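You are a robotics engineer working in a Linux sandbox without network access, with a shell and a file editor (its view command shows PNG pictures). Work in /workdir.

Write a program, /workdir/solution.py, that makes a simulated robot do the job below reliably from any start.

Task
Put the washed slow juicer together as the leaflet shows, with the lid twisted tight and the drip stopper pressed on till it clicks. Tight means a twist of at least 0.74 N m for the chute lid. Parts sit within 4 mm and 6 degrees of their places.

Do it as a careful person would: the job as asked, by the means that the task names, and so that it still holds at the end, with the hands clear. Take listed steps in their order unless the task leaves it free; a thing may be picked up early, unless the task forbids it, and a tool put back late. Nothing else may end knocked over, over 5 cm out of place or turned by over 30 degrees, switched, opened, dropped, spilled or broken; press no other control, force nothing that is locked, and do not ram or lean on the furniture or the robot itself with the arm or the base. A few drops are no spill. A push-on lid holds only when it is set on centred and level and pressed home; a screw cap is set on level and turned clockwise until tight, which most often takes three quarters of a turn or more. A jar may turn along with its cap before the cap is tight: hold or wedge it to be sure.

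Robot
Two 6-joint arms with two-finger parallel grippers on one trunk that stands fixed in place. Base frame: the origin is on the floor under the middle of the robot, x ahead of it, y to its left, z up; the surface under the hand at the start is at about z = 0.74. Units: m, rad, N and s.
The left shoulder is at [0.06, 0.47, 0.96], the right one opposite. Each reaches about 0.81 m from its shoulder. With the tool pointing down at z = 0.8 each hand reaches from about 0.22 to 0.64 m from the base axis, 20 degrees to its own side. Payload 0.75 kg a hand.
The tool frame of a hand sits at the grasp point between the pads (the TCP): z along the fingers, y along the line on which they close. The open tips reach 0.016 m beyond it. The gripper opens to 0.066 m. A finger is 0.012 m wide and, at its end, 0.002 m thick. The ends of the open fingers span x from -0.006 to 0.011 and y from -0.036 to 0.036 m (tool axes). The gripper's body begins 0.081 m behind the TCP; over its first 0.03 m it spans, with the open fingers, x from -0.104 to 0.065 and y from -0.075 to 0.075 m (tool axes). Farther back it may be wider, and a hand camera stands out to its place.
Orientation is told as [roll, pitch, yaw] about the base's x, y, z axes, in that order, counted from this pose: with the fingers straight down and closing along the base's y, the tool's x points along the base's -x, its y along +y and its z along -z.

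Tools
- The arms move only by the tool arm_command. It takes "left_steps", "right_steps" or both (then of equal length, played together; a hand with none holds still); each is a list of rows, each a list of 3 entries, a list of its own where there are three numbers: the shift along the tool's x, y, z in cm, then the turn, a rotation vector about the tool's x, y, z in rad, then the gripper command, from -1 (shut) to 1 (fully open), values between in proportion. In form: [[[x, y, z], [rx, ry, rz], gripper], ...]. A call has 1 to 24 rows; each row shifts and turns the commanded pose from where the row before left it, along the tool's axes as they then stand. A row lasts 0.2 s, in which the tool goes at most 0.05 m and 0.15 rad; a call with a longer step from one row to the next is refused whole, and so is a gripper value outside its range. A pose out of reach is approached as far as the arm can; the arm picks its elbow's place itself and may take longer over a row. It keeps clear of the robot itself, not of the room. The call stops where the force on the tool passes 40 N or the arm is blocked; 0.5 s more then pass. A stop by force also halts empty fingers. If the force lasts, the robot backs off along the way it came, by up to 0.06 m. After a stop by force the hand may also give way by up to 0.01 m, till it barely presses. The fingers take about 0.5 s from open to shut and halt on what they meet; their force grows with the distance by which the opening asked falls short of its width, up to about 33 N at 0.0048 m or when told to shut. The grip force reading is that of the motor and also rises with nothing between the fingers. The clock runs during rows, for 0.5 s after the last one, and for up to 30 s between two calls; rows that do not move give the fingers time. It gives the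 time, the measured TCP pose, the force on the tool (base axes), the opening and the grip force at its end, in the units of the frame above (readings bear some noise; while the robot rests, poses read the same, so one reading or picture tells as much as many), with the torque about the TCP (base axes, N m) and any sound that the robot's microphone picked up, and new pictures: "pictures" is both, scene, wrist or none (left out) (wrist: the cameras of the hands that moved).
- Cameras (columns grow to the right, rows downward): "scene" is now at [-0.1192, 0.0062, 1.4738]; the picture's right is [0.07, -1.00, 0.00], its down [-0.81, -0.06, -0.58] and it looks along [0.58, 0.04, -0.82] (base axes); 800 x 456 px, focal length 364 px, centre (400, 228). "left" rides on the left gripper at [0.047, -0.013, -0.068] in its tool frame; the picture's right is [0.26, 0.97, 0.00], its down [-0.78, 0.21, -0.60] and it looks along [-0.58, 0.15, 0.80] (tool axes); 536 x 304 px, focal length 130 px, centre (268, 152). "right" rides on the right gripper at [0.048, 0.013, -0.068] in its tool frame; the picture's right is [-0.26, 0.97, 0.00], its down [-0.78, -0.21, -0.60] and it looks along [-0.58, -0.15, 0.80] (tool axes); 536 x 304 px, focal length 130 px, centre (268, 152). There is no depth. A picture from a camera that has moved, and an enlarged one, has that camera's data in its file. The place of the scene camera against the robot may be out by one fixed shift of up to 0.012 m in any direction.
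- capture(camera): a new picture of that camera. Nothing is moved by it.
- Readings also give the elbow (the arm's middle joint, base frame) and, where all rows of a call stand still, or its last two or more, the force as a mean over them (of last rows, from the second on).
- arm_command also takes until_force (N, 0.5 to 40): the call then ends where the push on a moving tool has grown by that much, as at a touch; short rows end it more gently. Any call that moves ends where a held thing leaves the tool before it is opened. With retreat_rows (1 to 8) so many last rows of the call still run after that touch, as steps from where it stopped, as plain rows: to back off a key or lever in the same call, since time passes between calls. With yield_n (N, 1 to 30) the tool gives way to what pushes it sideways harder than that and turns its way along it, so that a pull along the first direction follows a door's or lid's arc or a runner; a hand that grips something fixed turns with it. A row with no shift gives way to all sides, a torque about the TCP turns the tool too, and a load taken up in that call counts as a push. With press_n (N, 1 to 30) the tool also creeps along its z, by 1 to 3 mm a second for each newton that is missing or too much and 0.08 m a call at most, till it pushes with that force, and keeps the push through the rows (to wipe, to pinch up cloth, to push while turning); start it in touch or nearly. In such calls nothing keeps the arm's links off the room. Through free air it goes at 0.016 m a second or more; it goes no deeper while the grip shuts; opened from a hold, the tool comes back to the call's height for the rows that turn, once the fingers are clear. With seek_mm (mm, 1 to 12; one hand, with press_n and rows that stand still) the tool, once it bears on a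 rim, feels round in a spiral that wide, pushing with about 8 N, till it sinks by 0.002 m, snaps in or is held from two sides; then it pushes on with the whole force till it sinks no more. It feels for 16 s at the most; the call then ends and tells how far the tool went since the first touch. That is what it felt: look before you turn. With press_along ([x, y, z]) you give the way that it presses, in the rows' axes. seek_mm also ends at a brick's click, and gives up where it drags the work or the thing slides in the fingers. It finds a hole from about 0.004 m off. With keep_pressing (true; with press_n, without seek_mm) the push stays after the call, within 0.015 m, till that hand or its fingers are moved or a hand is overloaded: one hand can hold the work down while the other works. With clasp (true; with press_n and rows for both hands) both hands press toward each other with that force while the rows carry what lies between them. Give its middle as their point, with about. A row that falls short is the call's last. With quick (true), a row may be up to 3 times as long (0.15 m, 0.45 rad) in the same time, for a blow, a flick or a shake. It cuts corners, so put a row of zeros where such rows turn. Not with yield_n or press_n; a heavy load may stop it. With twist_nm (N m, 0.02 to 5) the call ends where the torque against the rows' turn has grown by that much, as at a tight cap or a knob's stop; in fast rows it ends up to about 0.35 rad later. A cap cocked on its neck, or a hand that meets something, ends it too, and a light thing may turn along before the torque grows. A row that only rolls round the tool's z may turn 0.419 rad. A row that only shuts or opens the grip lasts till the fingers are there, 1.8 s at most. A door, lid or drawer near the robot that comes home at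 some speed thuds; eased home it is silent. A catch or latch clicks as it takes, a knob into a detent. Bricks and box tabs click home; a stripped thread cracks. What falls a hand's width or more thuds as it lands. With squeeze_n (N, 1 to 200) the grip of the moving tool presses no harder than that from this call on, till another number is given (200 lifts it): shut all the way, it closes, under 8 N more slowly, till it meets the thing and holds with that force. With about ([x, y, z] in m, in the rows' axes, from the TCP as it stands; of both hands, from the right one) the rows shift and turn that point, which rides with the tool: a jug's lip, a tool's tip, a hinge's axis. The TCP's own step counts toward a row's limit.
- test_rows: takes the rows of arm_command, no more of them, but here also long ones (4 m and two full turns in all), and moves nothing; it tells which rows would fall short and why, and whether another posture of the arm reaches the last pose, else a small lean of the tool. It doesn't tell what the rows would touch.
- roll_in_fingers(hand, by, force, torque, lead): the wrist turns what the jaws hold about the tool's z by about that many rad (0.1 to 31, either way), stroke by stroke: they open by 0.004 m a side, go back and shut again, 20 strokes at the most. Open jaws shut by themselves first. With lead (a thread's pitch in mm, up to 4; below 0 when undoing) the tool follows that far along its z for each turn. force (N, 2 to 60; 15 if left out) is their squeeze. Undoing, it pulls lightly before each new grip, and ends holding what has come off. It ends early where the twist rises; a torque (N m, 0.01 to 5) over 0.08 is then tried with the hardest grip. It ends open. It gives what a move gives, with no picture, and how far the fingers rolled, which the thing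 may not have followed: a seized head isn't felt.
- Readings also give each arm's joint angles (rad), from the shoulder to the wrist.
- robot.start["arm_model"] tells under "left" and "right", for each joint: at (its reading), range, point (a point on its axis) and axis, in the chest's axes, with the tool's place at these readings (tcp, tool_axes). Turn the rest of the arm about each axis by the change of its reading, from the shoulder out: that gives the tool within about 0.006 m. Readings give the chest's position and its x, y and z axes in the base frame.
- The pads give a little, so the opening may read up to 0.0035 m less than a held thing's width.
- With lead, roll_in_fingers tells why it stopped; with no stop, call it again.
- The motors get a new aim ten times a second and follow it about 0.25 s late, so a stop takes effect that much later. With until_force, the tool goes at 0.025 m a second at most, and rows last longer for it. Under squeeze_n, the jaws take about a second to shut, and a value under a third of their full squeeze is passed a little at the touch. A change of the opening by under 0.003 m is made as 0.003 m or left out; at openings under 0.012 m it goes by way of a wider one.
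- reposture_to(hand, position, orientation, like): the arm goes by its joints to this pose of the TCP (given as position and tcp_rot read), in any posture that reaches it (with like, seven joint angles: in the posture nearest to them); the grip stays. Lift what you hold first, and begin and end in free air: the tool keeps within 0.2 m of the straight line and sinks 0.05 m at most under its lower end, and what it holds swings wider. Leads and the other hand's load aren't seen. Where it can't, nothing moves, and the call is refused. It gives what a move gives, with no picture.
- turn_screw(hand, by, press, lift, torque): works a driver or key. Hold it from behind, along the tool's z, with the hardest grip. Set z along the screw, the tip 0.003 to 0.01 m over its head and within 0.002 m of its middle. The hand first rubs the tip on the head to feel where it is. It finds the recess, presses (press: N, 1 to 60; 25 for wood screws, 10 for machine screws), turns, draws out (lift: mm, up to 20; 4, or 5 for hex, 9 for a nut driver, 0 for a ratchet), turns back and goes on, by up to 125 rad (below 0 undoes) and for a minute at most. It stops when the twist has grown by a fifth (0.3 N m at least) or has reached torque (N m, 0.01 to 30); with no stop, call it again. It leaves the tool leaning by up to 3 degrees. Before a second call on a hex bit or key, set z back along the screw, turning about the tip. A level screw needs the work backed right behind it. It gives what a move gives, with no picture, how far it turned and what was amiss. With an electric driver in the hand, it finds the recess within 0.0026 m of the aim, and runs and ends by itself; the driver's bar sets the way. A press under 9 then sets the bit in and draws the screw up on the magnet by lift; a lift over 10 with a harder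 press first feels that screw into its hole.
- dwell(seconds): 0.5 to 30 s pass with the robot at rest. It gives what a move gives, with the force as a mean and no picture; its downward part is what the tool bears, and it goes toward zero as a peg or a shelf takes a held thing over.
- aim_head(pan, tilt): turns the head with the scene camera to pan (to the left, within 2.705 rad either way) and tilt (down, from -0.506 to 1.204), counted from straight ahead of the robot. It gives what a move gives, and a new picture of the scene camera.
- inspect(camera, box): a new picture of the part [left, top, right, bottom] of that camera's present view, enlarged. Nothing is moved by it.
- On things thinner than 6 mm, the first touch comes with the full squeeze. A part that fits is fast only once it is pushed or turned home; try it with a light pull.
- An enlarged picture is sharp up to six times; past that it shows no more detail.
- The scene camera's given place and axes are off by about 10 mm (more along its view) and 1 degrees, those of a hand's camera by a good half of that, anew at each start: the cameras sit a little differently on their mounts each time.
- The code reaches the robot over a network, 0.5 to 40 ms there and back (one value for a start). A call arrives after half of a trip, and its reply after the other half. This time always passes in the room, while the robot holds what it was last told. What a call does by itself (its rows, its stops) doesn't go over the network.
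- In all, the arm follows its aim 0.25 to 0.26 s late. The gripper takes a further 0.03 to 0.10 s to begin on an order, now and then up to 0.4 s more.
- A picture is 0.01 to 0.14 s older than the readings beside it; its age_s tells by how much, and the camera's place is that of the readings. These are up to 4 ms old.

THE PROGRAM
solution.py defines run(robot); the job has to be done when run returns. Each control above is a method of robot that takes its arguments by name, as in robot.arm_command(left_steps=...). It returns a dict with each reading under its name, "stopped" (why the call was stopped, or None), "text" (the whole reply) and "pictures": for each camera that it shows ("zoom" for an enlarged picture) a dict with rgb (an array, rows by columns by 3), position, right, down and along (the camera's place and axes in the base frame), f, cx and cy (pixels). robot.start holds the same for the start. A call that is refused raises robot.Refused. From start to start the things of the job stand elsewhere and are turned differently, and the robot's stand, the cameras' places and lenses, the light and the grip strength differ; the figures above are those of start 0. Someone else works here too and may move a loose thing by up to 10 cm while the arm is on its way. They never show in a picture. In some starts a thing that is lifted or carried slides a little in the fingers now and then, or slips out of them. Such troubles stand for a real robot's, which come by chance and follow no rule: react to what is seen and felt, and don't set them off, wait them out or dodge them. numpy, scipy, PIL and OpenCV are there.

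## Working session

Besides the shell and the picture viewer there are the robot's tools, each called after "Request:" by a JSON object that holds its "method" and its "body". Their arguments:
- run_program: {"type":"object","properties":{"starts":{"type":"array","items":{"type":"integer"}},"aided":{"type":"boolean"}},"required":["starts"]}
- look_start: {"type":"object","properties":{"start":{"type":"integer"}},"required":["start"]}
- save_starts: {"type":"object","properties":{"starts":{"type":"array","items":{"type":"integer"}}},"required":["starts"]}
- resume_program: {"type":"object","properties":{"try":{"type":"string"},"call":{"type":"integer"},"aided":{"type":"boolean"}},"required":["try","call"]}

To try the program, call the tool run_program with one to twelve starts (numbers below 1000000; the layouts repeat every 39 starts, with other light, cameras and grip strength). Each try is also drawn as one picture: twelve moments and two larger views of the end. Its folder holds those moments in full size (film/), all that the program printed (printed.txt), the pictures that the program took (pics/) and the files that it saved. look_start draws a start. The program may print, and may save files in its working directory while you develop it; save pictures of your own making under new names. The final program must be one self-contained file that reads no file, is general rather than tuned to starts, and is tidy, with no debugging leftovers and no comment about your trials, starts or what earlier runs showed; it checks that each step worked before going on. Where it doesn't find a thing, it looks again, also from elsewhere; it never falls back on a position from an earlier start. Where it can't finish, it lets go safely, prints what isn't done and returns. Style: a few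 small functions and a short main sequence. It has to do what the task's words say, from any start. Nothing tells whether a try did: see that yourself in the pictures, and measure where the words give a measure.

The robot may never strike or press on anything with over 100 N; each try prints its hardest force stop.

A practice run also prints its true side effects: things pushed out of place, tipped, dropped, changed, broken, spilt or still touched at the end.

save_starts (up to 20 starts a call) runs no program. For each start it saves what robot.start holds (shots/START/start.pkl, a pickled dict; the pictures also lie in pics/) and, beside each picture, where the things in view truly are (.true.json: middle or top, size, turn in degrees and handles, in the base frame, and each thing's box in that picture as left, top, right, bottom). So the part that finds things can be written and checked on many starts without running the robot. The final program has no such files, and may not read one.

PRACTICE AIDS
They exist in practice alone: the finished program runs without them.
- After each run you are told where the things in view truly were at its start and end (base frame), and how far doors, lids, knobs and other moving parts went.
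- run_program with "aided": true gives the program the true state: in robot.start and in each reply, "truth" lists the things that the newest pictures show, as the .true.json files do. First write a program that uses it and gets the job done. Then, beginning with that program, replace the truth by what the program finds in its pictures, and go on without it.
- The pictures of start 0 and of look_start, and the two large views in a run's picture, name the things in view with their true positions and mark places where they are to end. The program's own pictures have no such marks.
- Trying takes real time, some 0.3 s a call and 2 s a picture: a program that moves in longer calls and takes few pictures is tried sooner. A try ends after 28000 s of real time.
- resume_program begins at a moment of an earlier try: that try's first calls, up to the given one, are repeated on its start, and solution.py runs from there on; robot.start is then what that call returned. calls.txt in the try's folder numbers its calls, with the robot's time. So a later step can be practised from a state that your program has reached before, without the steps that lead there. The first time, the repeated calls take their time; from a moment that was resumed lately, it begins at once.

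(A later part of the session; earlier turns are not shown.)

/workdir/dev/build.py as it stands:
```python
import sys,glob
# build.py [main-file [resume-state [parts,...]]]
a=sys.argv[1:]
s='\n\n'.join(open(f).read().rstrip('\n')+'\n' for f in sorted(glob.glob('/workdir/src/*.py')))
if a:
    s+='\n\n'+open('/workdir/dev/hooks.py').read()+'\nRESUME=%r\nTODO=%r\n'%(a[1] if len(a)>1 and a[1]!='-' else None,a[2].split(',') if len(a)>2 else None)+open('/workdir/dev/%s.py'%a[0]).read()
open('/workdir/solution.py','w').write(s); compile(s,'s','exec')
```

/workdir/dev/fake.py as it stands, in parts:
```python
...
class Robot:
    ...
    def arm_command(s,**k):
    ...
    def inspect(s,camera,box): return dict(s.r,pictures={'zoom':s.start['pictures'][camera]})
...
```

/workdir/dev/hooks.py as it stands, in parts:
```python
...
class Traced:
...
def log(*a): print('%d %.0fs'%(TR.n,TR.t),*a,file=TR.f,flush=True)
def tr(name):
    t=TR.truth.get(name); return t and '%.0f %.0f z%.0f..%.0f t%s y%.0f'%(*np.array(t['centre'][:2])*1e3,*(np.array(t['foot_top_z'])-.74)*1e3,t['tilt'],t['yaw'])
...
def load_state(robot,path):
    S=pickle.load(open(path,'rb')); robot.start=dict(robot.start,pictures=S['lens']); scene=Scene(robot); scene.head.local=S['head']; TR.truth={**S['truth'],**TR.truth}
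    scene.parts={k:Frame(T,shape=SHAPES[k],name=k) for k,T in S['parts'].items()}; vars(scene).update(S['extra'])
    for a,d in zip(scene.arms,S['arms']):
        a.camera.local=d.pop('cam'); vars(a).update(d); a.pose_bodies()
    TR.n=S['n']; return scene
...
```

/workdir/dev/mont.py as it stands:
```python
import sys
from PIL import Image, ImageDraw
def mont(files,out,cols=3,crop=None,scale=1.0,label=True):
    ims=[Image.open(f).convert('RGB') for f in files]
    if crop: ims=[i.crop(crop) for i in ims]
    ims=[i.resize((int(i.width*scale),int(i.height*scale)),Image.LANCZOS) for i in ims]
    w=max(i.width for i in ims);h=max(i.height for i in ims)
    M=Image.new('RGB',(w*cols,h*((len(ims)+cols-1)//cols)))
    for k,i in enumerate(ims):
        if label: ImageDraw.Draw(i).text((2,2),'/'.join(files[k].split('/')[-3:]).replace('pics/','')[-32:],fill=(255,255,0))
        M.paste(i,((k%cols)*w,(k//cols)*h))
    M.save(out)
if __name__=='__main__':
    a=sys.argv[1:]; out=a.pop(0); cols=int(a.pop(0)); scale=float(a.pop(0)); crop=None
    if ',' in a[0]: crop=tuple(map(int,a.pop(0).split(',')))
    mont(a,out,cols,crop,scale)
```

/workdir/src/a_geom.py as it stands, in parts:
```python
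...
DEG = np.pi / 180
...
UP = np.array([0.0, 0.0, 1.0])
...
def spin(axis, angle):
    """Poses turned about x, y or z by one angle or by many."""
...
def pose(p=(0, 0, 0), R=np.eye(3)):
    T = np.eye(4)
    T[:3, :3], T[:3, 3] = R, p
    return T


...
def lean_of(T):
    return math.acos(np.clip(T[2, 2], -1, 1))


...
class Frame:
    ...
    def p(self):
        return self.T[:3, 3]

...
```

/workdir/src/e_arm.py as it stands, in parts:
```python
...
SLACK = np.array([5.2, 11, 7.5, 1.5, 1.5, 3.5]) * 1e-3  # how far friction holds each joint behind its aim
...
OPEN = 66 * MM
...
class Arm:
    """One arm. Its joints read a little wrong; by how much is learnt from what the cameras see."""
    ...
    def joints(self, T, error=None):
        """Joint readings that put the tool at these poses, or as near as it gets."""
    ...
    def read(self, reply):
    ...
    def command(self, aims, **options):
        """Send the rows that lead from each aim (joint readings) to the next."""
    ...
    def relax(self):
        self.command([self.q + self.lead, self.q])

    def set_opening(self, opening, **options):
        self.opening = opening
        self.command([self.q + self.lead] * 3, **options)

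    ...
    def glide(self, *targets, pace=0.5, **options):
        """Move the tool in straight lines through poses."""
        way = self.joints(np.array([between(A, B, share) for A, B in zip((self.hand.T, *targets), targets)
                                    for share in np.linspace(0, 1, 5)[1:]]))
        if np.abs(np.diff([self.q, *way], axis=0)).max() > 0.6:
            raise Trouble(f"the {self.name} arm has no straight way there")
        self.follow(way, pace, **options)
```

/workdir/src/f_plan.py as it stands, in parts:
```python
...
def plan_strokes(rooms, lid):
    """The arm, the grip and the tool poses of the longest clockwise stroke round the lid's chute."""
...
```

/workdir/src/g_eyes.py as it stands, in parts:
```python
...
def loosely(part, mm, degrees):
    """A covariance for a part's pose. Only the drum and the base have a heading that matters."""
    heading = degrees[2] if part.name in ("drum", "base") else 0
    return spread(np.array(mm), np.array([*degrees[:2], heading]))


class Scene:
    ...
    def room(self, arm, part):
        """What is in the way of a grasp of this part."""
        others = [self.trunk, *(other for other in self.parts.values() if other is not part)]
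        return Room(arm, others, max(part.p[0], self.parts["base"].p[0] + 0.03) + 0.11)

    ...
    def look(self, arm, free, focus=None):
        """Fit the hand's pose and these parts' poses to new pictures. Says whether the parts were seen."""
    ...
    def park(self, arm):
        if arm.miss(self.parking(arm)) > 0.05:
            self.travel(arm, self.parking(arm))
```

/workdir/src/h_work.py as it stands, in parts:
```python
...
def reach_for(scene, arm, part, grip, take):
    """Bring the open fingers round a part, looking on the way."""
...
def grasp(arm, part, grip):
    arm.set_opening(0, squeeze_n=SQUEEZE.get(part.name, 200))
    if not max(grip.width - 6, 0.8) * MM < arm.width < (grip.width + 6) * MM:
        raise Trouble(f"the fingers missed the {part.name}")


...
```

View /workdir/start0/pics/000_scene.png

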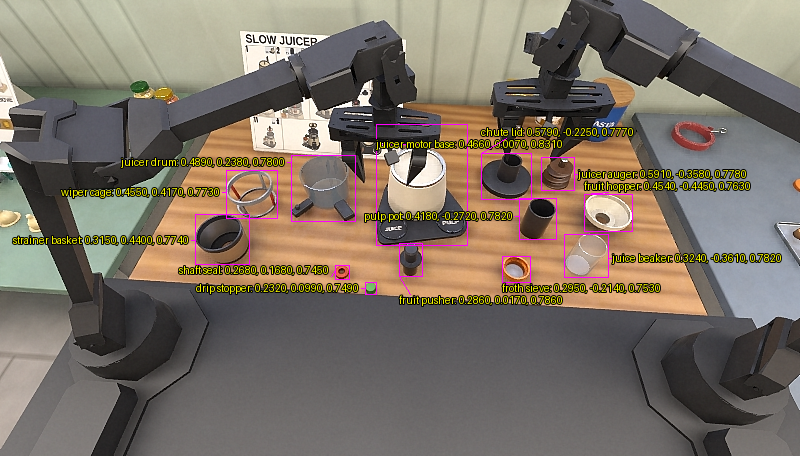

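```bash
cd /workdir; awk '/STATE stopper/,/STATE cage/' runs/009_start4/log.txt | cut -c1-220; sed -n '100,135p' runs/009_start4/calls.txt | cut -c1-200
```

```text
81 101s STATE stopper {'arm_command': '36:184s', 'aim_head': '1:5s', 'inspectscene': '28:75s', 'inspectleft': '14:27s', 'inspectright': '2:5s'} cpu 42 mem 179192
81 101s PLAN stopper left lean 10 flip 0 pinch 0 cost 3.5 drop 0 1.9s
85 110s   fit stop:0.87 bask:0.94 cage:0.83 f:0.89 f:1.00 | hand [ 0.2 -1.1  0.5  0.1  0.2 -0.2] stopper [-0.1  0.1 -0.1  0.   0.  -0. ] 0.6s
85 110s       stopper 419.6 440.2 z-0.1 t0.0 y-126 | true 419 439 z0..18 t0 y-126
86 113s   glide l x1 miss [-1.6 -1.9  0.8] 0.3deg F [-5.8  0.4  2.9] Mz 0.03 w42.0
87 114s   trim l x1 miss [-0.7 -0.3  1.3] 0.8deg F [-2.3 -0.8  0. ] Mz 0.06 w42.0
89 116s   glide l x1 miss [-1.3 -0.1 -0.3] 0.2deg F [-0.1  1.2 -4.8] Mz -0.03 w17.5
91 116s   fit stop:0.54 bask:0.93 cage:0.85 f:0.85 f:1.00 | hand [ 0.4  0.3 -0.1 -0.   0.1  0. ] stopper [ 0.3  0.2  4.2  0.1  4.6 -0. ] 0.6s
91 116s       stopper 420.7 439.9 z44.4 t4.9 y-126 | true 421 439 z45..65 t5 y-133
93 116s   fit stop:0.60 bask:0.92 cage:0.83 f:0.85 f:1.00 | hand [ 0.2  0.6 -0.4 -0.1  0.1  0.1] stopper [ 0.1 -0.1  4.9  1.3  5.1 -0. ] 0.6s
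93 116s       stopper 420.7 440.1 z45.4 t5.5 y-126 | true 421 439 z45..66 t5 y-133
96 122s   fit base:0.67 drum:0.44 stop:0.60 f:0.40 f:0.70 | hand [-0.  -0.2  0.3  0.1 -0.1  0.1] stopper [-0.1 -0.2 -0.2  0.1 -0.1 -0. ] 0.9s
96 122s       stopper 499.5 121.6 z170.2 t0.6 y-89 | true 501 122 z169..189 t2 y-96
97 125s   glide l x1 miss [ 0.2 -0.6  2.5] 0.3deg F [-11.5   7.8  -1.3] Mz -0.11 w20.6
98 126s   glide l x1 miss [-1.   0.1 -0.3] 0.5deg F [ 1.2 -1.7  3.4] Mz -0.06 w20.6
100 126s   fit base:0.72 drum:0.42 stop:0.69 f:0.55 f:0.83 | hand [-0.2  0.1 -0.2  0.1 -0.  -0. ] stopper [-1.   1.3 -0.   0.1 -0.7  0. ] 0.9s
100 126s       stopper 503.9 120.4 z160.6 t0.4 y-88 | true 504 120 z160..179 t2 y-95
101 128s   glide l x1 miss [0.6 0.9 1.4] 0.4deg F [ 4.4 -2.8 -2.6] Mz -0.1 w20.6
102 129s   glide l x1 miss [-0.6  1.4 -2. ] 0.3deg F [ 0.4 -0.3  5.8] Mz 0.1 w20.6
104 130s   trim l x2 miss [-0.9  0.4 -1.1] 0.5deg F [-3.8  2.9  0.1] Mz 0.11 w20.6
105 132s   glide l x1 miss [-1.2 -0.  -4.5] 0.3deg F [ 2.  -1.9 12.4] Mz 0.05 w20.6
109 134s   trim l x4 miss [-1.1 -0.3 -4.5] 0.3deg F [-8.7  7.   5.5] Mz 0.0 w20.6
111 134s   fit base:0.71 drum:0.20 stop:0.75 f:0.45 f:0.89 | hand [ 0.3 -0.7 -0.3 -0.1  0.1 -0.2] stopper [ 0.1  0.2 -0.2  0.9 -0.7  0. ] 0.8s
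111 134s       stopper 502.0 119.3 z147.6 t1.4 y-88 | true 502 119 z147..166 t2 y-95
112 137s   glide l x1 miss [-0.1  0.  -2.9] 0.0deg F [-8.4  6.   7.7] Mz 0.03 w20.6
114 137s   fit base:0.71 drum:0.20 stop:0.73 f:0.45 f:0.83 | hand [ 0.1 -0.2 -0.2 -0.1 -0.  -0. ] stopper [ 0.   0.  -0.   0.5  0.   0. ] 0.8s
114 137s       stopper 501.8 119.3 z147.6 t1.8 y-88 | true 502 119 z147..166 t2 y-95
115 139s   glide l x1 miss [ 0.  -0.1 -5.9] 0.1deg F [-4.7  3.8 10.4] Mz 0.06 w20.6
117 139s   fit base:0.72 drum:0.18 stop:0.82 f:0.45 f:0.83 | hand [ 0.  -0.2 -0.1 -0.   0.   0. ] stopper [ 0.1  0.1 -0.1  0.8 -0.3 -0. ] 0.9s
117 139s       stopper 501.7 119.3 z147.5 t2.7 y-88 | true 502 119 z147..166 t2 y-95
118 142s   glide l x1 miss [-0.1 -0.2 -8.3] 0.1deg F [-1.7  2.7 16.4] Mz 0.04 w20.6
120 142s   fit base:0.72 drum:0.19 stop:0.77 f:0.45 f:0.89 | hand [ 0.1 -0.3 -0.3 -0.1 -0.  -0.1] stopper [ 0.1  0.  -0.1 -0.3 -0.1 -0. ] 0.8s
120 142s       stopper 501.8 119.4 z147.0 t2.5 y-88 | true 502 119 z147..166 t2 y-95
121 145s   glide l x1 miss [  0.1  -0.5 -11.1] 0.3deg F [-3.3  3.2 18. ] Mz 0.05 w20.6
123 145s   fit base:0.71 drum:0.13 stop:0.81 f:0.40 f:0.83 | hand [ 0.  -0.2 -0.2  0.  -0.  -0. ] stopper [-0.  -0.   0.   0.3 -0.8  0. ] 0.9s
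123 145s       stopper 501.7 119.9 z146.7 t3.4 y-88 | true 502 120 z146..165 t3 y-96
124 149s   glide l x1 miss [  0.   -0.7 -14.2] 0.4deg F [-7.2  6.2 21.3] Mz -0.1 w20.6
126 149s   fit base:0.72 drum:0.15 stop:0.80 f:0.40 f:0.83 | hand [ 0.1  0.1  0.1 -0.   0.   0.1] stopper [-0.   0.   0.   0.3  0.4 -0. ] 0.4s
126 149s       stopper 502.0 120.1 z146.5 t3.6 y-88 | true 503 120 z146..165 t3 y-96
127 152s   glide l x1 miss [ -0.   -1.  -16.9] 0.9deg F [-5.2  5.1 19.6] Mz 0.08 w20.6
129 152s   fit base:0.69 drum:0.16 stop:0.80 f:0.35 f:0.83 | hand [-0.1  0.2  0.1  0.1  0.   0.1] stopper [ 0.  -0.  -0.1 -0.6  0.1 -0. ] 0.7s
129 152s       stopper 502.3 120.4 z146.2 t3.4 y-88 | true 503 120 z145..165 t3 y-96
130 155s   glide l x1 miss [ -0.3  -1.2 -19.6] 0.9deg F [-12.3  10.1  22.7] Mz 0.01 w20.6
132 155s   fit base:0.71 drum:0.20 stop:0.80 f:0.35 f:0.83 | hand [-0.1  0.   0.  -0.  -0.  -0. ] stopper [-0.1 -0.1  0.1 -0.3  0.4  0. ] 0.7s
132 155s       stopper 502.4 120.5 z146.0 t3.1 y-88 | true 503 120 z145..165 t3 y-96
133 158s   glide l x1 miss [ -0.4  -1.3 -22.4] 1.3deg F [-13.3  11.6  22.5] Mz 0.03 w20.6
135 158s   fit base:0.71 drum:0.19 stop:0.79 f:0.30 f:0.77 | hand [ 0.  -0.  -0.   0.   0.1  0. ] stopper [ 0.   0.1 -0.   0.4 -0.5  0. ] 0.6s
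135 158s       stopper 502.4 120.6 z145.8 t4.0 y-88 | true 503 120 z145..165 t3 y-96
138 164s   glide l x1 miss [0.3 1.5 2.2] 0.4deg F [ 1.1 -1.2 -4.4] Mz -0.09 w30.4
140 164s   fit base:0.64 drum:0.31 stop:0.95 f:0.65 f:0.95 | hand [-0.3  0.1  0.8  0.1 -0.  -0.2] stopper [ 1.3 -0.1  1.3 -2.6  1.6  0. ] 0.8s
140 164s       stopper 502.3 119.2 z147.7 t0.7 y-88 | true 503 119 z147..165 t0 y-96
140 164s DONE stopper [0.9 4.6 0.7]
140 164s STATE cage {'arm_command': '65:345s', 'aim_head': '1:5s', 'inspectscene': '43:115s', 'inspectleft': '29:56s', 'inspectright': '2:5s'} cpu 66 mem 179192
100 125.9 s inspect
101 128.1 s arm_command
102 129.0 s arm_command
103 129.8 s arm_command
104 130.5 s arm_command
105 131.6 s arm_command
106 132.3 s arm_command
107 133.1 s arm_command
108 133.8 s arm_command
109 134.5 s arm_command
110 134.6 s inspect
111 134.8 s inspect
112 136.9 s arm_command
113 136.9 s inspect
114 137.2 s inspect
115 139.4 s arm_command
116 139.4 s inspect
117 139.6 s inspect
118 142.5 s arm_command
119 142.5 s inspect
120 142.7 s inspect
121 145.4 s arm_command
122 145.4 s inspect
123 145.6 s inspect
124 148.7 s arm_command
125 148.7 s inspect
126 149.0 s inspect
127 151.6 s arm_command
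128 151.6 s inspect
129 151.8 s inspect
130 154.9 s arm_command
131 154.9 s inspect
132 155.1 s inspect
133 158.3 s arm_command
134 158.3 s inspect
135 158.5 s inspect
```

```bash
cd /workdir; ls view | head -80; python3 dev/mont.py view/m.png 2 0.7 runs/009_start4/fit111.jpg runs/009_start4/fit120.jpg runs/009_start4/fit126.jpg runs/009_start4/fit132.jpg
```

```text
a.png
b.png
```

View /workdir/view/m.png

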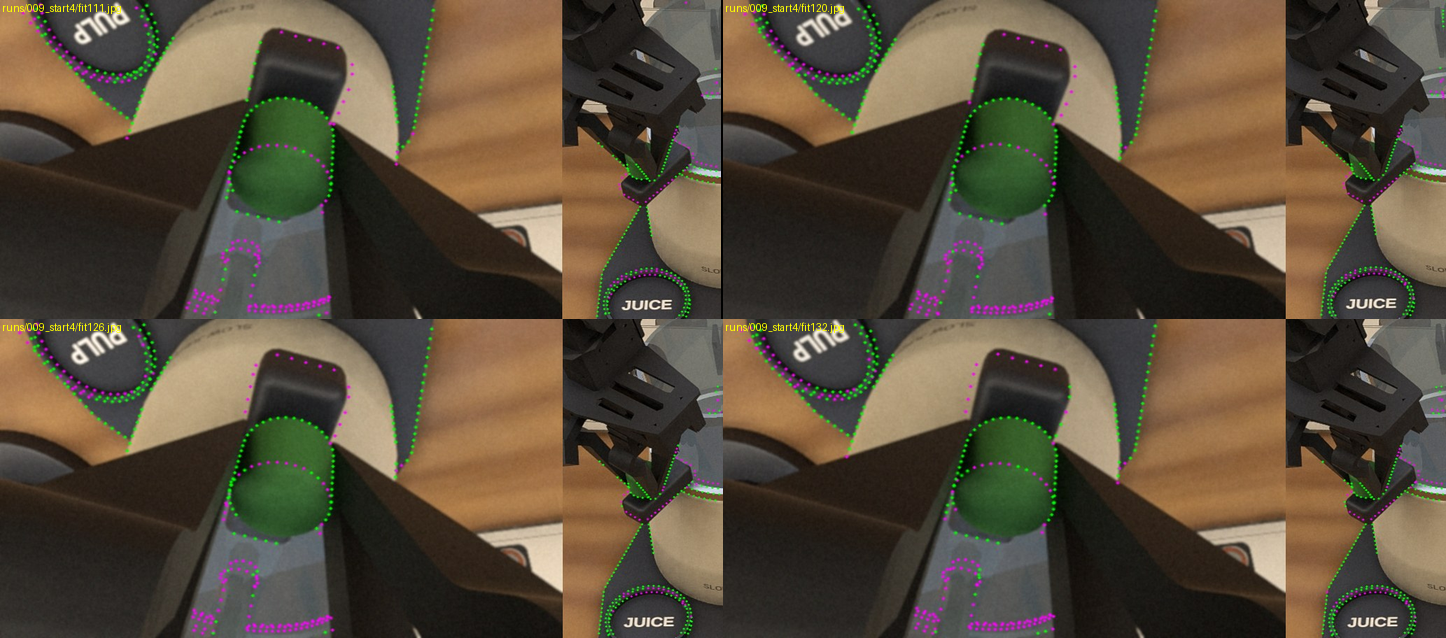

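```bash
cd /workdir; for s in 4 1 13; do echo == $s; awk '/STATE twist/,/STATE hopper/' runs/009_start$s/log.txt | cut -c1-170 | grep -v 'fit ' | head -22; done
```

```text
== 4
271 325s STATE twist {'arm_command': '134:727s', 'aim_head': '1:5s', 'inspectscene': '74:197s', 'inspectleft': '43:82s', 'inspectright': '19:33s'} cpu 130 mem 179192
275 337s       lid 578.0 61.9 z189.6 t0.0 y-124 | true 578 61 z190..265 t0 y-124
276 341s   glide l x1 miss [-1.6  0.6  5.8] 0.4deg F [-11.8  12.3  -1.7] Mz 0.1 w65.5
280 344s   trim l x4 miss [-0.9 -0.   5.6] 1.0deg F [-1.3  1.  -3.6] Mz -0.02 w65.5
282 348s   glide l x1 miss [-0.3 -0.5  4. ] 0.4deg F [ 9.1 -9.2  0.9] Mz 0.24 w48.6
283 351s   glide l x1 miss [-0.8 -0.9  4.6] 0.3deg F [-9.9  4.  -0.1] Mz 0.19 w48.6
284 355s   glide l x1 miss [-2.7 -1.6  3.9] 1.4deg F [-16.6   5.7  -0.3] Mz 0.95 w48.6
286 355s       lid 579.6 65.3 z189.8 t1.4 y-124 | true 580 65 z187..266 t1 y149
289 362s   glide l x1 miss [-0.3  0.1  4.9] 0.7deg F [-10.   12.9  -0.7] Mz -0.14 w65.8
291 362s       lid 578.6 63.3 z187.8 t0.2 y-124 | true 579 63 z188..263 t0 y149
295 368s   trim l x4 miss [-0.6  0.4 -1.1] 0.4deg F [ 1.7 -2.9 -2. ] Mz 0.16 w65.8
297 373s   glide l x1 miss [-5.4 -2.5 -6.8] 1.7deg F [ 12.7 -11.7   1. ] Mz 0.64 w45.8
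298 376s   glide l x1 miss [-1.   2.2 -8.4] 1.5deg F [-7.4  1.7  0. ] Mz 0.77 w45.5
299 379s   glide l x1 miss [ 4.9 11.1 -8.5] 1.3deg F [-13.9   2.3  -0.6] Mz 0.78 w43.7
301 379s       lid 573.9 69.7 z190.8 t4.8 y-124 | true 573 69 z185..273 t5 y148
304 387s   glide l x1 miss [ 1.1  0.2 -3.4] 0.6deg F [-10.1  12.6  -2.7] Mz -0.13 w65.8
306 387s       lid 577.1 62.8 z189.7 t0.3 y-124 | true 579 62 z188..263 t0 y150
307 390s   trim l x1 miss [-0.2 -0.6  0.7] 0.9deg F [-6.2  7.5  0.1] Mz -0.02 w65.8
309 395s   glide l x1 miss [-5.6 -1.7 -4.2] 1.6deg F [ 9.6 -9.8  0. ] Mz 0.58 w45.8
310 398s   glide l x1 miss [-0.5  2.4 -5.1] 1.7deg F [-6.8  1.7 -0.2] Mz 0.62 w45.5
311 401s   glide l x1 miss [ 4.8 11.9 -5.3] 1.2deg F [-14.3   3.1  -1.5] Mz 0.69 w43.7
313 401s       lid 573.3 69.5 z191.2 t4.7 y-124 | true 573 69 z186..273 t5 y147
== 1
236 301s STATE twist {'arm_command': '127:678s', 'aim_head': '1:6s', 'inspectscene': '60:161s', 'inspectleft': '33:69s', 'inspectright': '15:30s'} cpu 110 mem 188128
239 307s       lid 506.6 -30.2 z189.6 t0.1 y-55 | true 507 -30 z190..265 t0 y-55
240 311s   glide r x1 miss [ 0.7  0.5 -1.9] 0.1deg F [-14.5  -9.   -3.3] Mz 0.15 w65.5
242 315s   glide r x1 miss [-0.3 -0.8 -3.6] 0.4deg F [8.5 5.5 1.2] Mz 0.22 w49.3
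243 319s   glide r x1 miss [ 0.5 -2.5 -3.1] 1.2deg F [-3.6 -8.5 -0.1] Mz 0.66 w49.3
244 322s   glide r x1 miss [-4.7 -0.6 -4.6] 1.6deg F [ -3.8 -13.    0.1] Mz 0.91 w48.0
246 322s       lid 504.4 -28.3 z188.3 t1.6 y-55 | true 504 -28 z187..267 t1 y-147
249 331s   glide r x1 miss [-1.3  1.7 -2.3] 0.2deg F [-15.   -9.3  -3.3] Mz -0.12 w65.9
251 331s       lid 505.9 -28.3 z187.9 t0.1 y-55 | true 506 -28 z188..263 t0 y-147
252 334s   trim r x1 miss [-1.1  0.5 -0.7] 0.5deg F [7.2 4.7 2.2] Mz 0.03 w65.9
254 340s   glide r x1 miss [ 3.5 -7.6 -8.3] 2.7deg F [14.2 12.8  2.1] Mz 0.51 w45.6
255 344s   glide r x1 miss [ -2.6  -1.7 -11.4] 2.6deg F [-1.8 -6.3  2.1] Mz 0.82 w42.6
256 347s   glide r x1 miss [-11.3   6.6 -12.6] 1.7deg F [ -3.2 -12.2   1.7] Mz 0.63 w39.9
258 347s       lid 504.2 -28.7 z188.0 t1.2 y-55 | true 488 -29 z179..288 t11 y-148
261 356s   glide r x1 miss [ 1.3 -0.8  0.8] 0.0deg F [-15.6  -8.9  -3. ] Mz -0.1 w65.8
263 356s       lid 507.7 -30.7 z188.2 t0.1 y-55 | true 509 -31 z188..263 t0 y-148
264 359s   trim r x1 miss [ 0.8 -0.9 -0.6] 0.6deg F [-1.  -1.2  0.7] Mz 0.06 w65.8
266 366s   glide r x1 miss [ 1.1 -5.9 -8.7] 2.3deg F [14.1 12.   1.8] Mz 0.52 w44.9
267 369s   glide r x1 miss [ -6.2   0.5 -11.1] 2.3deg F [-0.3 -6.4  2.4] Mz 0.7 w42.5
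268 372s   glide r x1 miss [-11.4   5.9 -11.7] 1.7deg F [ -4.  -13.4   0.9] Mz 0.76 w40.4
270 372s       lid 506.0 -29.4 z188.6 t2.2 y-55 | true 490 -30 z179..287 t11 y-149
273 381s   glide r x1 miss [-1.1  1.  -0.9] 0.2deg F [-16.7  -8.6  -2.6] Mz -0.08 w66.0
== 13
226 306s STATE twist {'arm_command': '121:662s', 'aim_head': '1:6s', 'inspectscene': '58:148s', 'inspectleft': '31:62s', 'inspectright': '15:28s'} cpu 127 mem 189888
230 318s       lid 443.0 -4.3 z189.7 t0.1 y169 | true 443 -5 z190..265 t0 y170
231 322s   glide l x1 miss [ 0.2 -2.8  3.9] 0.8deg F [-7.9 14.4 -3. ] Mz 0.06 w65.7
234 324s   trim l x3 miss [ 0.  -0.2  1.6] 0.3deg F [-3.3  6.2 -3.8] Mz 0.02 w65.7
236 329s   glide l x1 miss [-1.1 -1.2  0.8] 0.3deg F [  5.9 -10.7   1.5] Mz 0.2 w48.6
237 332s   glide l x1 miss [-1.4 -2.   1.1] 1.1deg F [-10.5   9.3  -0.5] Mz 0.67 w48.6
238 335s   glide l x1 miss [ 1.5  2.8 -0.8] 0.4deg F [-10.4   6.1   0.1] Mz 0.46 w47.1
240 335s       lid 443.7 1.0 z189.7 t2.2 y169 | true 444 1 z187..268 t2 y78
243 344s   glide l x1 miss [ 0.2  0.3 -1.1] 0.6deg F [-6.3 14.2 -3.4] Mz -0.11 w66.0
245 344s       lid 442.5 -3.3 z187.7 t0.1 y169 | true 442 -4 z188..263 t0 y79
247 354s   glide l x1 miss [-5.4 -1.2 -8.1] 2.0deg F [  9.  -13.7   1.9] Mz 0.48 w45.3
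248 358s   glide l x1 miss [ 0.2  6.8 -9.3] 2.1deg F [-0.9 -4.5  0.8] Mz 0.56 w43.8
249 361s   glide l x1 miss [17.2 14.9 -8.7] 2.2deg F [-13.6   4.4   0.7] Mz 0.73 w41.1
251 361s       lid 437.7 5.9 z190.6 t4.7 y169 | true 437 5 z184..274 t5 y75
254 369s   glide l x1 miss [ 1.  -0.2 -1.3] 0.4deg F [-6.5 14.7 -2.6] Mz -0.1 w66.0
256 369s       lid 440.3 -1.3 z189.0 t0.2 y169 | true 441 -2 z188..263 t0 y76
257 372s   trim l x1 miss [ 0.2 -0.   0.8] 0.3deg F [-7.  13.2 -1.5] Mz 0.05 w66.0
259 378s   glide l x1 miss [-6.2 -1.  -4. ] 1.3deg F [ 6.  -9.8  0.4] Mz 0.39 w44.7
260 382s   glide l x1 miss [ 3.1  7.8 -6.2] 1.3deg F [-6.7 -0.2 -1.7] Mz 0.83 w43.2
261 385s   glide l x1 miss [22.6 17.7 -5.8] 2.4deg F [-17.2   6.9  -0.9] Mz 0.51 w39.9
263 385s       lid 434.0 6.1 z190.0 t4.4 y169 | true 432 6 z185..273 t4 y70
266 393s   glide l x1 miss [-0.1  0.5 -2.6] 0.4deg F [-5.9 12.1 -2.2] Mz -0.1 w66.0
```

```bash
cd /workdir; cat runs/009_start4/printed.txt; ls runs/009_start4 | grep -v fit; grep -n -A22 '^283 ' runs/009_start4/raw.txt | cut -c1-250 | head -50; python3 - <<'E'
import json
for t in json.load(open('shots/0/pics/000_scene.true.json'))['things']:
    if t['name'] in('chute lid','drip stopper','juicer drum'): print(t)
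print(json.load(open('shots/0/pics/000_scene.true.json')).keys())
E
```

```text
seal the seal is not seen in the fingers
pusher the right arm was stopped: stopped in row 15 (right hand): the held thing left the tool; the commanded pose is now the measured one
calls.txt
film
film.png
log.txt
pics
printed.txt
raw.txt
solution.py
state_auger.pkl
state_basket.pkl
state_cage.pkl
state_drum.pkl
state_end.pkl
state_hopper.pkl
state_lid.pkl
state_pusher.pkl
state_seal.pkl
state_stopper.pkl
state_twist.pkl
3480:283 arm_command {'left_steps': 15, 'twist_nm': 1.0} 
3481- time: 351.1
3482-left_position: [0.5808, 0.0641, 0.9817]
3483-left_tcp_rot: [0.024, -0.873, -0.972]
3484-left_contact_force: [-9.9, 4.0, -0.1]
3485-left_moment: [0.07, -0.34, 0.19]
3486-left_grip_width: 0.0486
3487-left_grip_force: 28.8
3488-left_joint angles: [0.579, 0.613, 0.0, 1.162, 0.511, 0.586, -0.696]
3489-left_elbow: [0.245, 0.349, 1.171]
3490-right_position: [0.2658, -0.5554, 1.0939]
3491-right_tcp_rot: [0.122, -0.033, -0.365]
3492-right_contact_force: [2.6, -0.1, 0.9]
3493-right_moment: [0.02, -0.06, -0.01]
3494-right_grip_width: 0.0592
3495-right_grip_force: 0.1
3496-right_joint angles: [-0.506, -0.459, 0.0, 1.908, 0.126, 1.677, -0.129]
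3497-right_elbow: [-0.0103, -0.431, 1.2549]
3498-left joints allow a turn about the tool's z of: [2.269, -3.665]
3499-chest position: [0.0002, 0.0001, 0.9599]
3500-chest axes: [[1.0, 0.0, 0.0], [0.0, 1.0, 0.0], [0.0, 0.0, 1.0]]
3501-head pan, tilt: [0.0, 0.902]
3502-284 arm_command {'left_steps': 11, 'twist_nm': 1.0} 
{'name': 'juicer drum', 'centre': [0.489, 0.238, 0.78], 'size': [0.16, 0.174, 0.08], 'yaw': -90.0, 'tilt': 0, 'foot_top_z': [0.74, 0.82], 'box': [291, 155, 355, 221]}
{'name': 'drip stopper', 'centre': [0.232, 0.099, 0.749], 'size': [0.022, 0.022, 0.018], 'yaw': -14.0, 'tilt': 0, 'foot_top_z': [0.74, 0.758], 'box': [365, 282, 376, 294]}
{'name': 'chute lid', 'centre': [0.579, -0.225, 0.777], 'size': [0.13, 0.13, 0.075], 'yaw': -93.0, 'tilt': 0, 'foot_top_z': [0.74, 0.815], 'box': [481, 153, 531, 199]}
dict_keys(['time_s', 'things'])
```

```bash
cd /workdir; cat >> dev/hooks.py <<'E'
def find_state(robot,tag=None):
    import glob
    q=np.r_[[Arm(types_ns(robot),n,k).q for n,k in(('left',1),('right',-1))]]
    best=min((np.abs(np.array([a['q'] for a in pickle.load(open(f,'rb'))['arms']])-q).max()-1e-9*int(f.split('/')[3][:3]),f) for f in glob.glob('/workdir/runs/*/state_%s.pkl'%(tag or '*')))
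    log('state',best); return best[1]
def types_ns(robot):
    import types,pickle
    st=dict(robot.start); st['pictures']=pickle.load(open('/workdir/shots/0/start.pkl','rb'))['pictures']; return types.SimpleNamespace(start=st)
E
cat > dev/exp1.py <<'E'
def truth(scene,*names):
    scene.robot.inspect(camera='scene',box=[300,120,520,245]); log('   T',' | '.join(n+' '+str(tr(n)) for n in names))
def show(arm):
    r=arm.reply; log('   F',np.array(r[arm.name+'_contact_force']),'M',r[arm.name+'_moment'],'w%.1f'%(arm.width*1e3),'g',r[arm.name+'_grip_force'],'p',arm.hand.p*1e3,'yaw %.1f'%(math.atan2(arm.hand.T[1,1],arm.hand.T[0,1])/DEG),'lead',arm.lead*1e3)
def exp_stopper(robot):
    st=dict(robot.start); scene=load_state(robot,'/workdir/runs/009_start4/state_cage.pkl'); TR.n=111
    arm=scene.arms[0]; arm.read(st); down=(arm.hand.T[:3,:3].T@-UP).tolist()
    for n in (12,20,25,30,30):
        arm.read(robot.arm_command(left_steps=[[[0,0,0],[0,0,0],-1]]*15,press_n=n,press_along=down,keep_pressing=True)); log('press',n); show(arm); truth(scene,'stopper','drum','base')
    for k in range(4):
        arm.read(robot.arm_command(left_steps=[[(np.array(down)*.1).tolist(),[0,0,0],-1]]*3)); log('push'); show(arm); truth(scene,'stopper','drum','base')
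        if arm.reply['stopped']: break
def exp_twist(robot):
    scene=load_state(robot,find_state(robot,'twist'))
    lid = scene.parts["lid"]
    arm, grip, stroke = plan_strokes([scene.room(arm, lid) for arm in scene.arms], lid)
    for other in scene.arms:
        if other is not arm: scene.park(other)
    reach_for(scene, arm, lid, grip, stroke[0]); log('lean',180-lean_of(stroke[0])/DEG,len(stroke))
    grasp(arm, lid, grip); show(arm)
    axis=lid.p.copy()
    try: arm.glide(*stroke[1:],pace=1,touching=True,twist_nm=0.3)
    except Stopped: pass
    show(arm); truth(scene,'lid','drum','base')
    T0=arm.hand.T; arm.relax(); show(arm)
    for k in range(1,15):
        T=pose(axis)@spin(Z,-k*1.2*DEG)@pose(-axis)@T0
        arm.command([arm.q+arm.lead,arm.joints(T)+SLACK*np.sign(arm.joints(T)-arm.joints(T0))]); show(arm)
        if k%3==0: truth(scene,'lid','drum','base')
    scene.look(arm,{lid:loosely(lid,(2,2,2),(2,2,0))})
    arm.relax(); show(arm); arm.set_opening(OPEN); truth(scene,'lid','drum','base')
def run(robot):
    global TR
    TR=robot=Traced(robot)
    try: (exp_stopper if robot.start['time']<200 else exp_twist)(robot)
    except Exception: log(traceback.format_exc()); print(traceback.format_exc()[-600:])
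E
python3 dev/build.py exp1
```

```text
(no output)
```

Request:
{"method": "resume_program", "body": {"try": "009_start4", "call": 111, "aided": true}}

```text
start 4: the program ran to its end; ended at 154 s after 12 calls; force stops 1, the hardest at 45 N; side effects: jc drum is still touched; jc stopper is still touched; picture: runs/010_start4/film.png
truly, at the start (base frame, m): juicer motor base middle [0.554, 0.061, 0.831], turned -88.0 degrees; juice beaker middle [0.429, -0.133, 0.782], turned -97.0 degrees; pulp pot middle [0.346, -0.368, 0.782], turned 139.0 degrees; froth sieve middle [0.378, 0.156, 0.753], turned 85.0 degrees; juicer drum middle [0.616, 0.315, 0.78], turned -88.0 degrees; shaft seal middle [0.375, 0.235, 0.745], turned 119.0 degrees; wiper cage middle [0.55, 0.51, 0.773], turned -87.0 degrees; strainer basket middle [0.393, 0.343, 0.774], turned 80.0 degrees; juicer auger middle [0.736, -0.261, 0.778], turned -142.0 degrees; fruit hopper middle [0.522, -0.357, 0.763], turned -68.0 degrees; fruit pusher middle [0.409, -0.219, 0.786], turned -36.0 degrees; drip stopper middle [0.419, 0.439, 0.749], turned -126.0 degrees; chute lid middle [0.582, -0.161, 0.777], turned -98.0 degrees
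truly, at the end (base frame, m): juicer motor base middle [0.554, 0.061, 0.831], turned -88.0 degrees; juice beaker middle [0.429, -0.133, 0.782], turned -97.0 degrees; pulp pot middle [0.346, -0.368, 0.782], turned 139.0 degrees; froth sieve middle [0.378, 0.156, 0.753], turned 85.0 degrees; juicer drum middle [0.566, 0.061, 0.905], turned -89.0 degrees; shaft seal middle [0.375, 0.235, 0.745], turned 119.0 degrees; wiper cage middle [0.55, 0.51, 0.773], turned -87.0 degrees; strainer basket middle [0.393, 0.343, 0.774], turned 80.0 degrees; juicer auger middle [0.736, -0.261, 0.778], turned -142.0 degrees; fruit hopper middle [0.522, -0.357, 0.763], turned -68.0 degrees; fruit pusher middle [0.409, -0.219, 0.786], turned -36.0 degrees; drip stopper middle [0.503, 0.121, 0.895], turned -97.0 degrees; chute lid middle [0.582, -0.161, 0.777], turned -98.0 degrees; leaflet middle [0.83, 0.277, 0.873], turned -92.0 degrees
```

```bash
cd /workdir; cat runs/010_start4/log.txt | cut -c1-330
```

```text
112 138s press 12
112 138s    F [-7.1  6.1 14.4] M [0.37, 0.29, 0.0] w20.6 g 29.3 p [503.5 119.3 900. ] yaw 50.3 lead [  8.2 -14.1  -6.6  -2.1   2.6  -2.3]
113 138s    T stopper 502 119 z147..166 t2 y-95 | drum 567 61 z114..213 t5 y-88 | base 554 61 z0..182 t0 y-88
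114 142s press 20
114 142s    F [-6.7  7.  23.3] M [0.6, 0.46, 0.07] w20.6 g 28.9 p [503.8 119.8 898.9] yaw 50.3 lead [  8.2 -14.1  -6.6  -2.1   2.6  -2.3]
115 142s    T stopper 503 120 z146..165 t3 y-96 | drum 567 61 z113..215 t6 y-89 | base 554 61 z0..182 t0 y-88
116 145s press 25
116 145s    F [-13.   11.2  26.9] M [0.79, 0.51, 0.11] w20.6 g 29.6 p [504.1 120.1 898.4] yaw 50.0 lead [  8.2 -14.1  -6.6  -2.1   2.6  -2.3]
117 145s    T stopper 503 120 z145..165 t3 y-96 | drum 567 61 z112..216 t6 y-89 | base 554 61 z0..182 t0 y-88
118 149s press 30
118 149s    F [-11.9  11.1  32.7] M [0.93, 0.51, 0.09] w20.6 g 29.3 p [504.5 120.3 898.2] yaw 49.9 lead [  8.2 -14.1  -6.6  -2.1   2.6  -2.3]
119 149s    T stopper 503 120 z145..164 t3 y-96 | drum 567 61 z112..217 t6 y-89 | base 554 61 z0..182 t0 y-88
120 153s press 30
120 153s    F [-12.4  11.5  34.1] M [0.95, 0.51, 0.11] w20.6 g 28.8 p [504.6 120.4 897.9] yaw 49.9 lead [  8.2 -14.1  -6.6  -2.1   2.6  -2.3]
121 153s    T stopper 503 121 z145..164 t3 y-96 | drum 566 62 z111..218 t7 y-89 | base 554 61 z0..182 t0 y-88
122 154s    ! arm_command stops so far: 1, the hardest at 45 N | stopped in row 3 (left hand): the force on the tool passed its limit at 45 N (the readings are from after the stop); the commanded pose is now the measured one
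122 154s push
122 154s    F [0.2 0.9 4.4] M [0.02, -0.09, -0.04] w20.6 g 29.4 p [503.9 120.6 898.8] yaw 49.9 lead [  8.2 -14.1  -6.6  -2.1   2.6  -2.3]
123 154s    T stopper 503 121 z145..165 t3 y-97 | drum 566 61 z112..218 t6 y-89 | base 554 61 z0..182 t0 y-88
```

Request:
{"method": "resume_program", "body": {"try": "009_start4", "call": 271, "aided": true}}

```text
start 4: the program ran to its end; ended at 363 s after 36 calls; force stops 0; side effects: none; picture: runs/011_start4/film.png
truly, at the start (base frame, m): juicer motor base middle [0.554, 0.061, 0.831], turned -88.0 degrees; juice beaker middle [0.429, -0.133, 0.782], turned -97.0 degrees; pulp pot middle [0.346, -0.368, 0.782], turned 139.0 degrees; froth sieve middle [0.378, 0.156, 0.753], turned 85.0 degrees; juicer drum middle [0.616, 0.315, 0.78], turned -88.0 degrees; shaft seal middle [0.375, 0.235, 0.745], turned 119.0 degrees; wiper cage middle [0.55, 0.51, 0.773], turned -87.0 degrees; strainer basket middle [0.393, 0.343, 0.774], turned 80.0 degrees; juicer auger middle [0.736, -0.261, 0.778], turned -142.0 degrees; fruit hopper middle [0.522, -0.357, 0.763], turned -68.0 degrees; fruit pusher middle [0.409, -0.219, 0.786], turned -36.0 degrees; drip stopper middle [0.419, 0.439, 0.749], turned -126.0 degrees; chute lid middle [0.582, -0.161, 0.777], turned -98.0 degrees
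truly, at the end (base frame, m): juicer motor base middle [0.554, 0.061, 0.831], turned -88.0 degrees; juice beaker middle [0.429, -0.133, 0.782], turned -97.0 degrees; pulp pot middle [0.346, -0.368, 0.782], turned 139.0 degrees; froth sieve middle [0.378, 0.156, 0.753], turned 85.0 degrees; juicer drum middle [0.569, 0.061, 0.9], turned -90.0 degrees; shaft seal middle [0.375, 0.235, 0.745], turned 119.0 degrees; fruit hopper middle [0.522, -0.357, 0.763], turned -68.0 degrees; fruit pusher middle [0.409, -0.219, 0.786], turned -36.0 degrees; drip stopper middle [0.504, 0.121, 0.896], turned -98.0 degrees; chute lid middle [0.579, 0.063, 0.966], turned 147.0 degrees; leaflet middle [0.83, 0.277, 0.873], turned -92.0 degrees
```

Request:
{"method": "resume_program", "body": {"try": "009_start13", "call": 226, "aided": true}}

```text
start 13: the program ran to its end; ended at 341 s after 33 calls; force stops 0; side effects: none; picture: runs/012_start13/film.png
truly, at the start (base frame, m): juicer motor base middle [0.418, -0.002, 0.831], turned -94.0 degrees; juice beaker middle [0.341, -0.248, 0.782], turned 0.0 degrees; pulp pot middle [0.252, -0.421, 0.782], turned -171.0 degrees; froth sieve middle [0.253, -0.199, 0.753], turned -82.0 degrees; juicer drum middle [0.508, 0.248, 0.78], turned -73.0 degrees; shaft seal middle [0.228, 0.321, 0.745], turned -65.0 degrees; wiper cage middle [0.533, 0.434, 0.773], turned -107.0 degrees; strainer basket middle [0.377, 0.495, 0.774], turned 121.0 degrees; juicer auger middle [0.592, -0.431, 0.778], turned 107.0 degrees; fruit hopper middle [0.433, -0.421, 0.763], turned -43.0 degrees; fruit pusher middle [0.238, -0.294, 0.786], turned -24.0 degrees; drip stopper middle [0.358, 0.313, 0.749], turned -160.0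 degrees; chute lid middle [0.482, -0.237, 0.777], turned 108.0 degrees
truly, at the end (base frame, m): juicer motor base middle [0.418, -0.002, 0.831], turned -94.0 degrees; juice beaker middle [0.341, -0.248, 0.782], turned 0.0 degrees; pulp pot middle [0.252, -0.421, 0.782], turned -171.0 degrees; froth sieve middle [0.253, -0.199, 0.753], turned -82.0 degrees; juicer drum middle [0.433, -0.004, 0.9], turned -96.0 degrees; shaft seal middle [0.228, 0.321, 0.745], turned -65.0 degrees; strainer basket middle [0.443, -0.004, 0.9], turned -14.0 degrees; juicer auger middle [0.442, -0.004, 0.91], turned 170.0 degrees; fruit hopper middle [0.433, -0.421, 0.763], turned -43.0 degrees; fruit pusher middle [0.238, -0.294, 0.786], turned -24.0 degrees; drip stopper middle [0.238, 0.06, 0.751], turned -82.0 degrees; chute lid middle [0.443, -0.003, 0.965], turned 78.0 degrees
```

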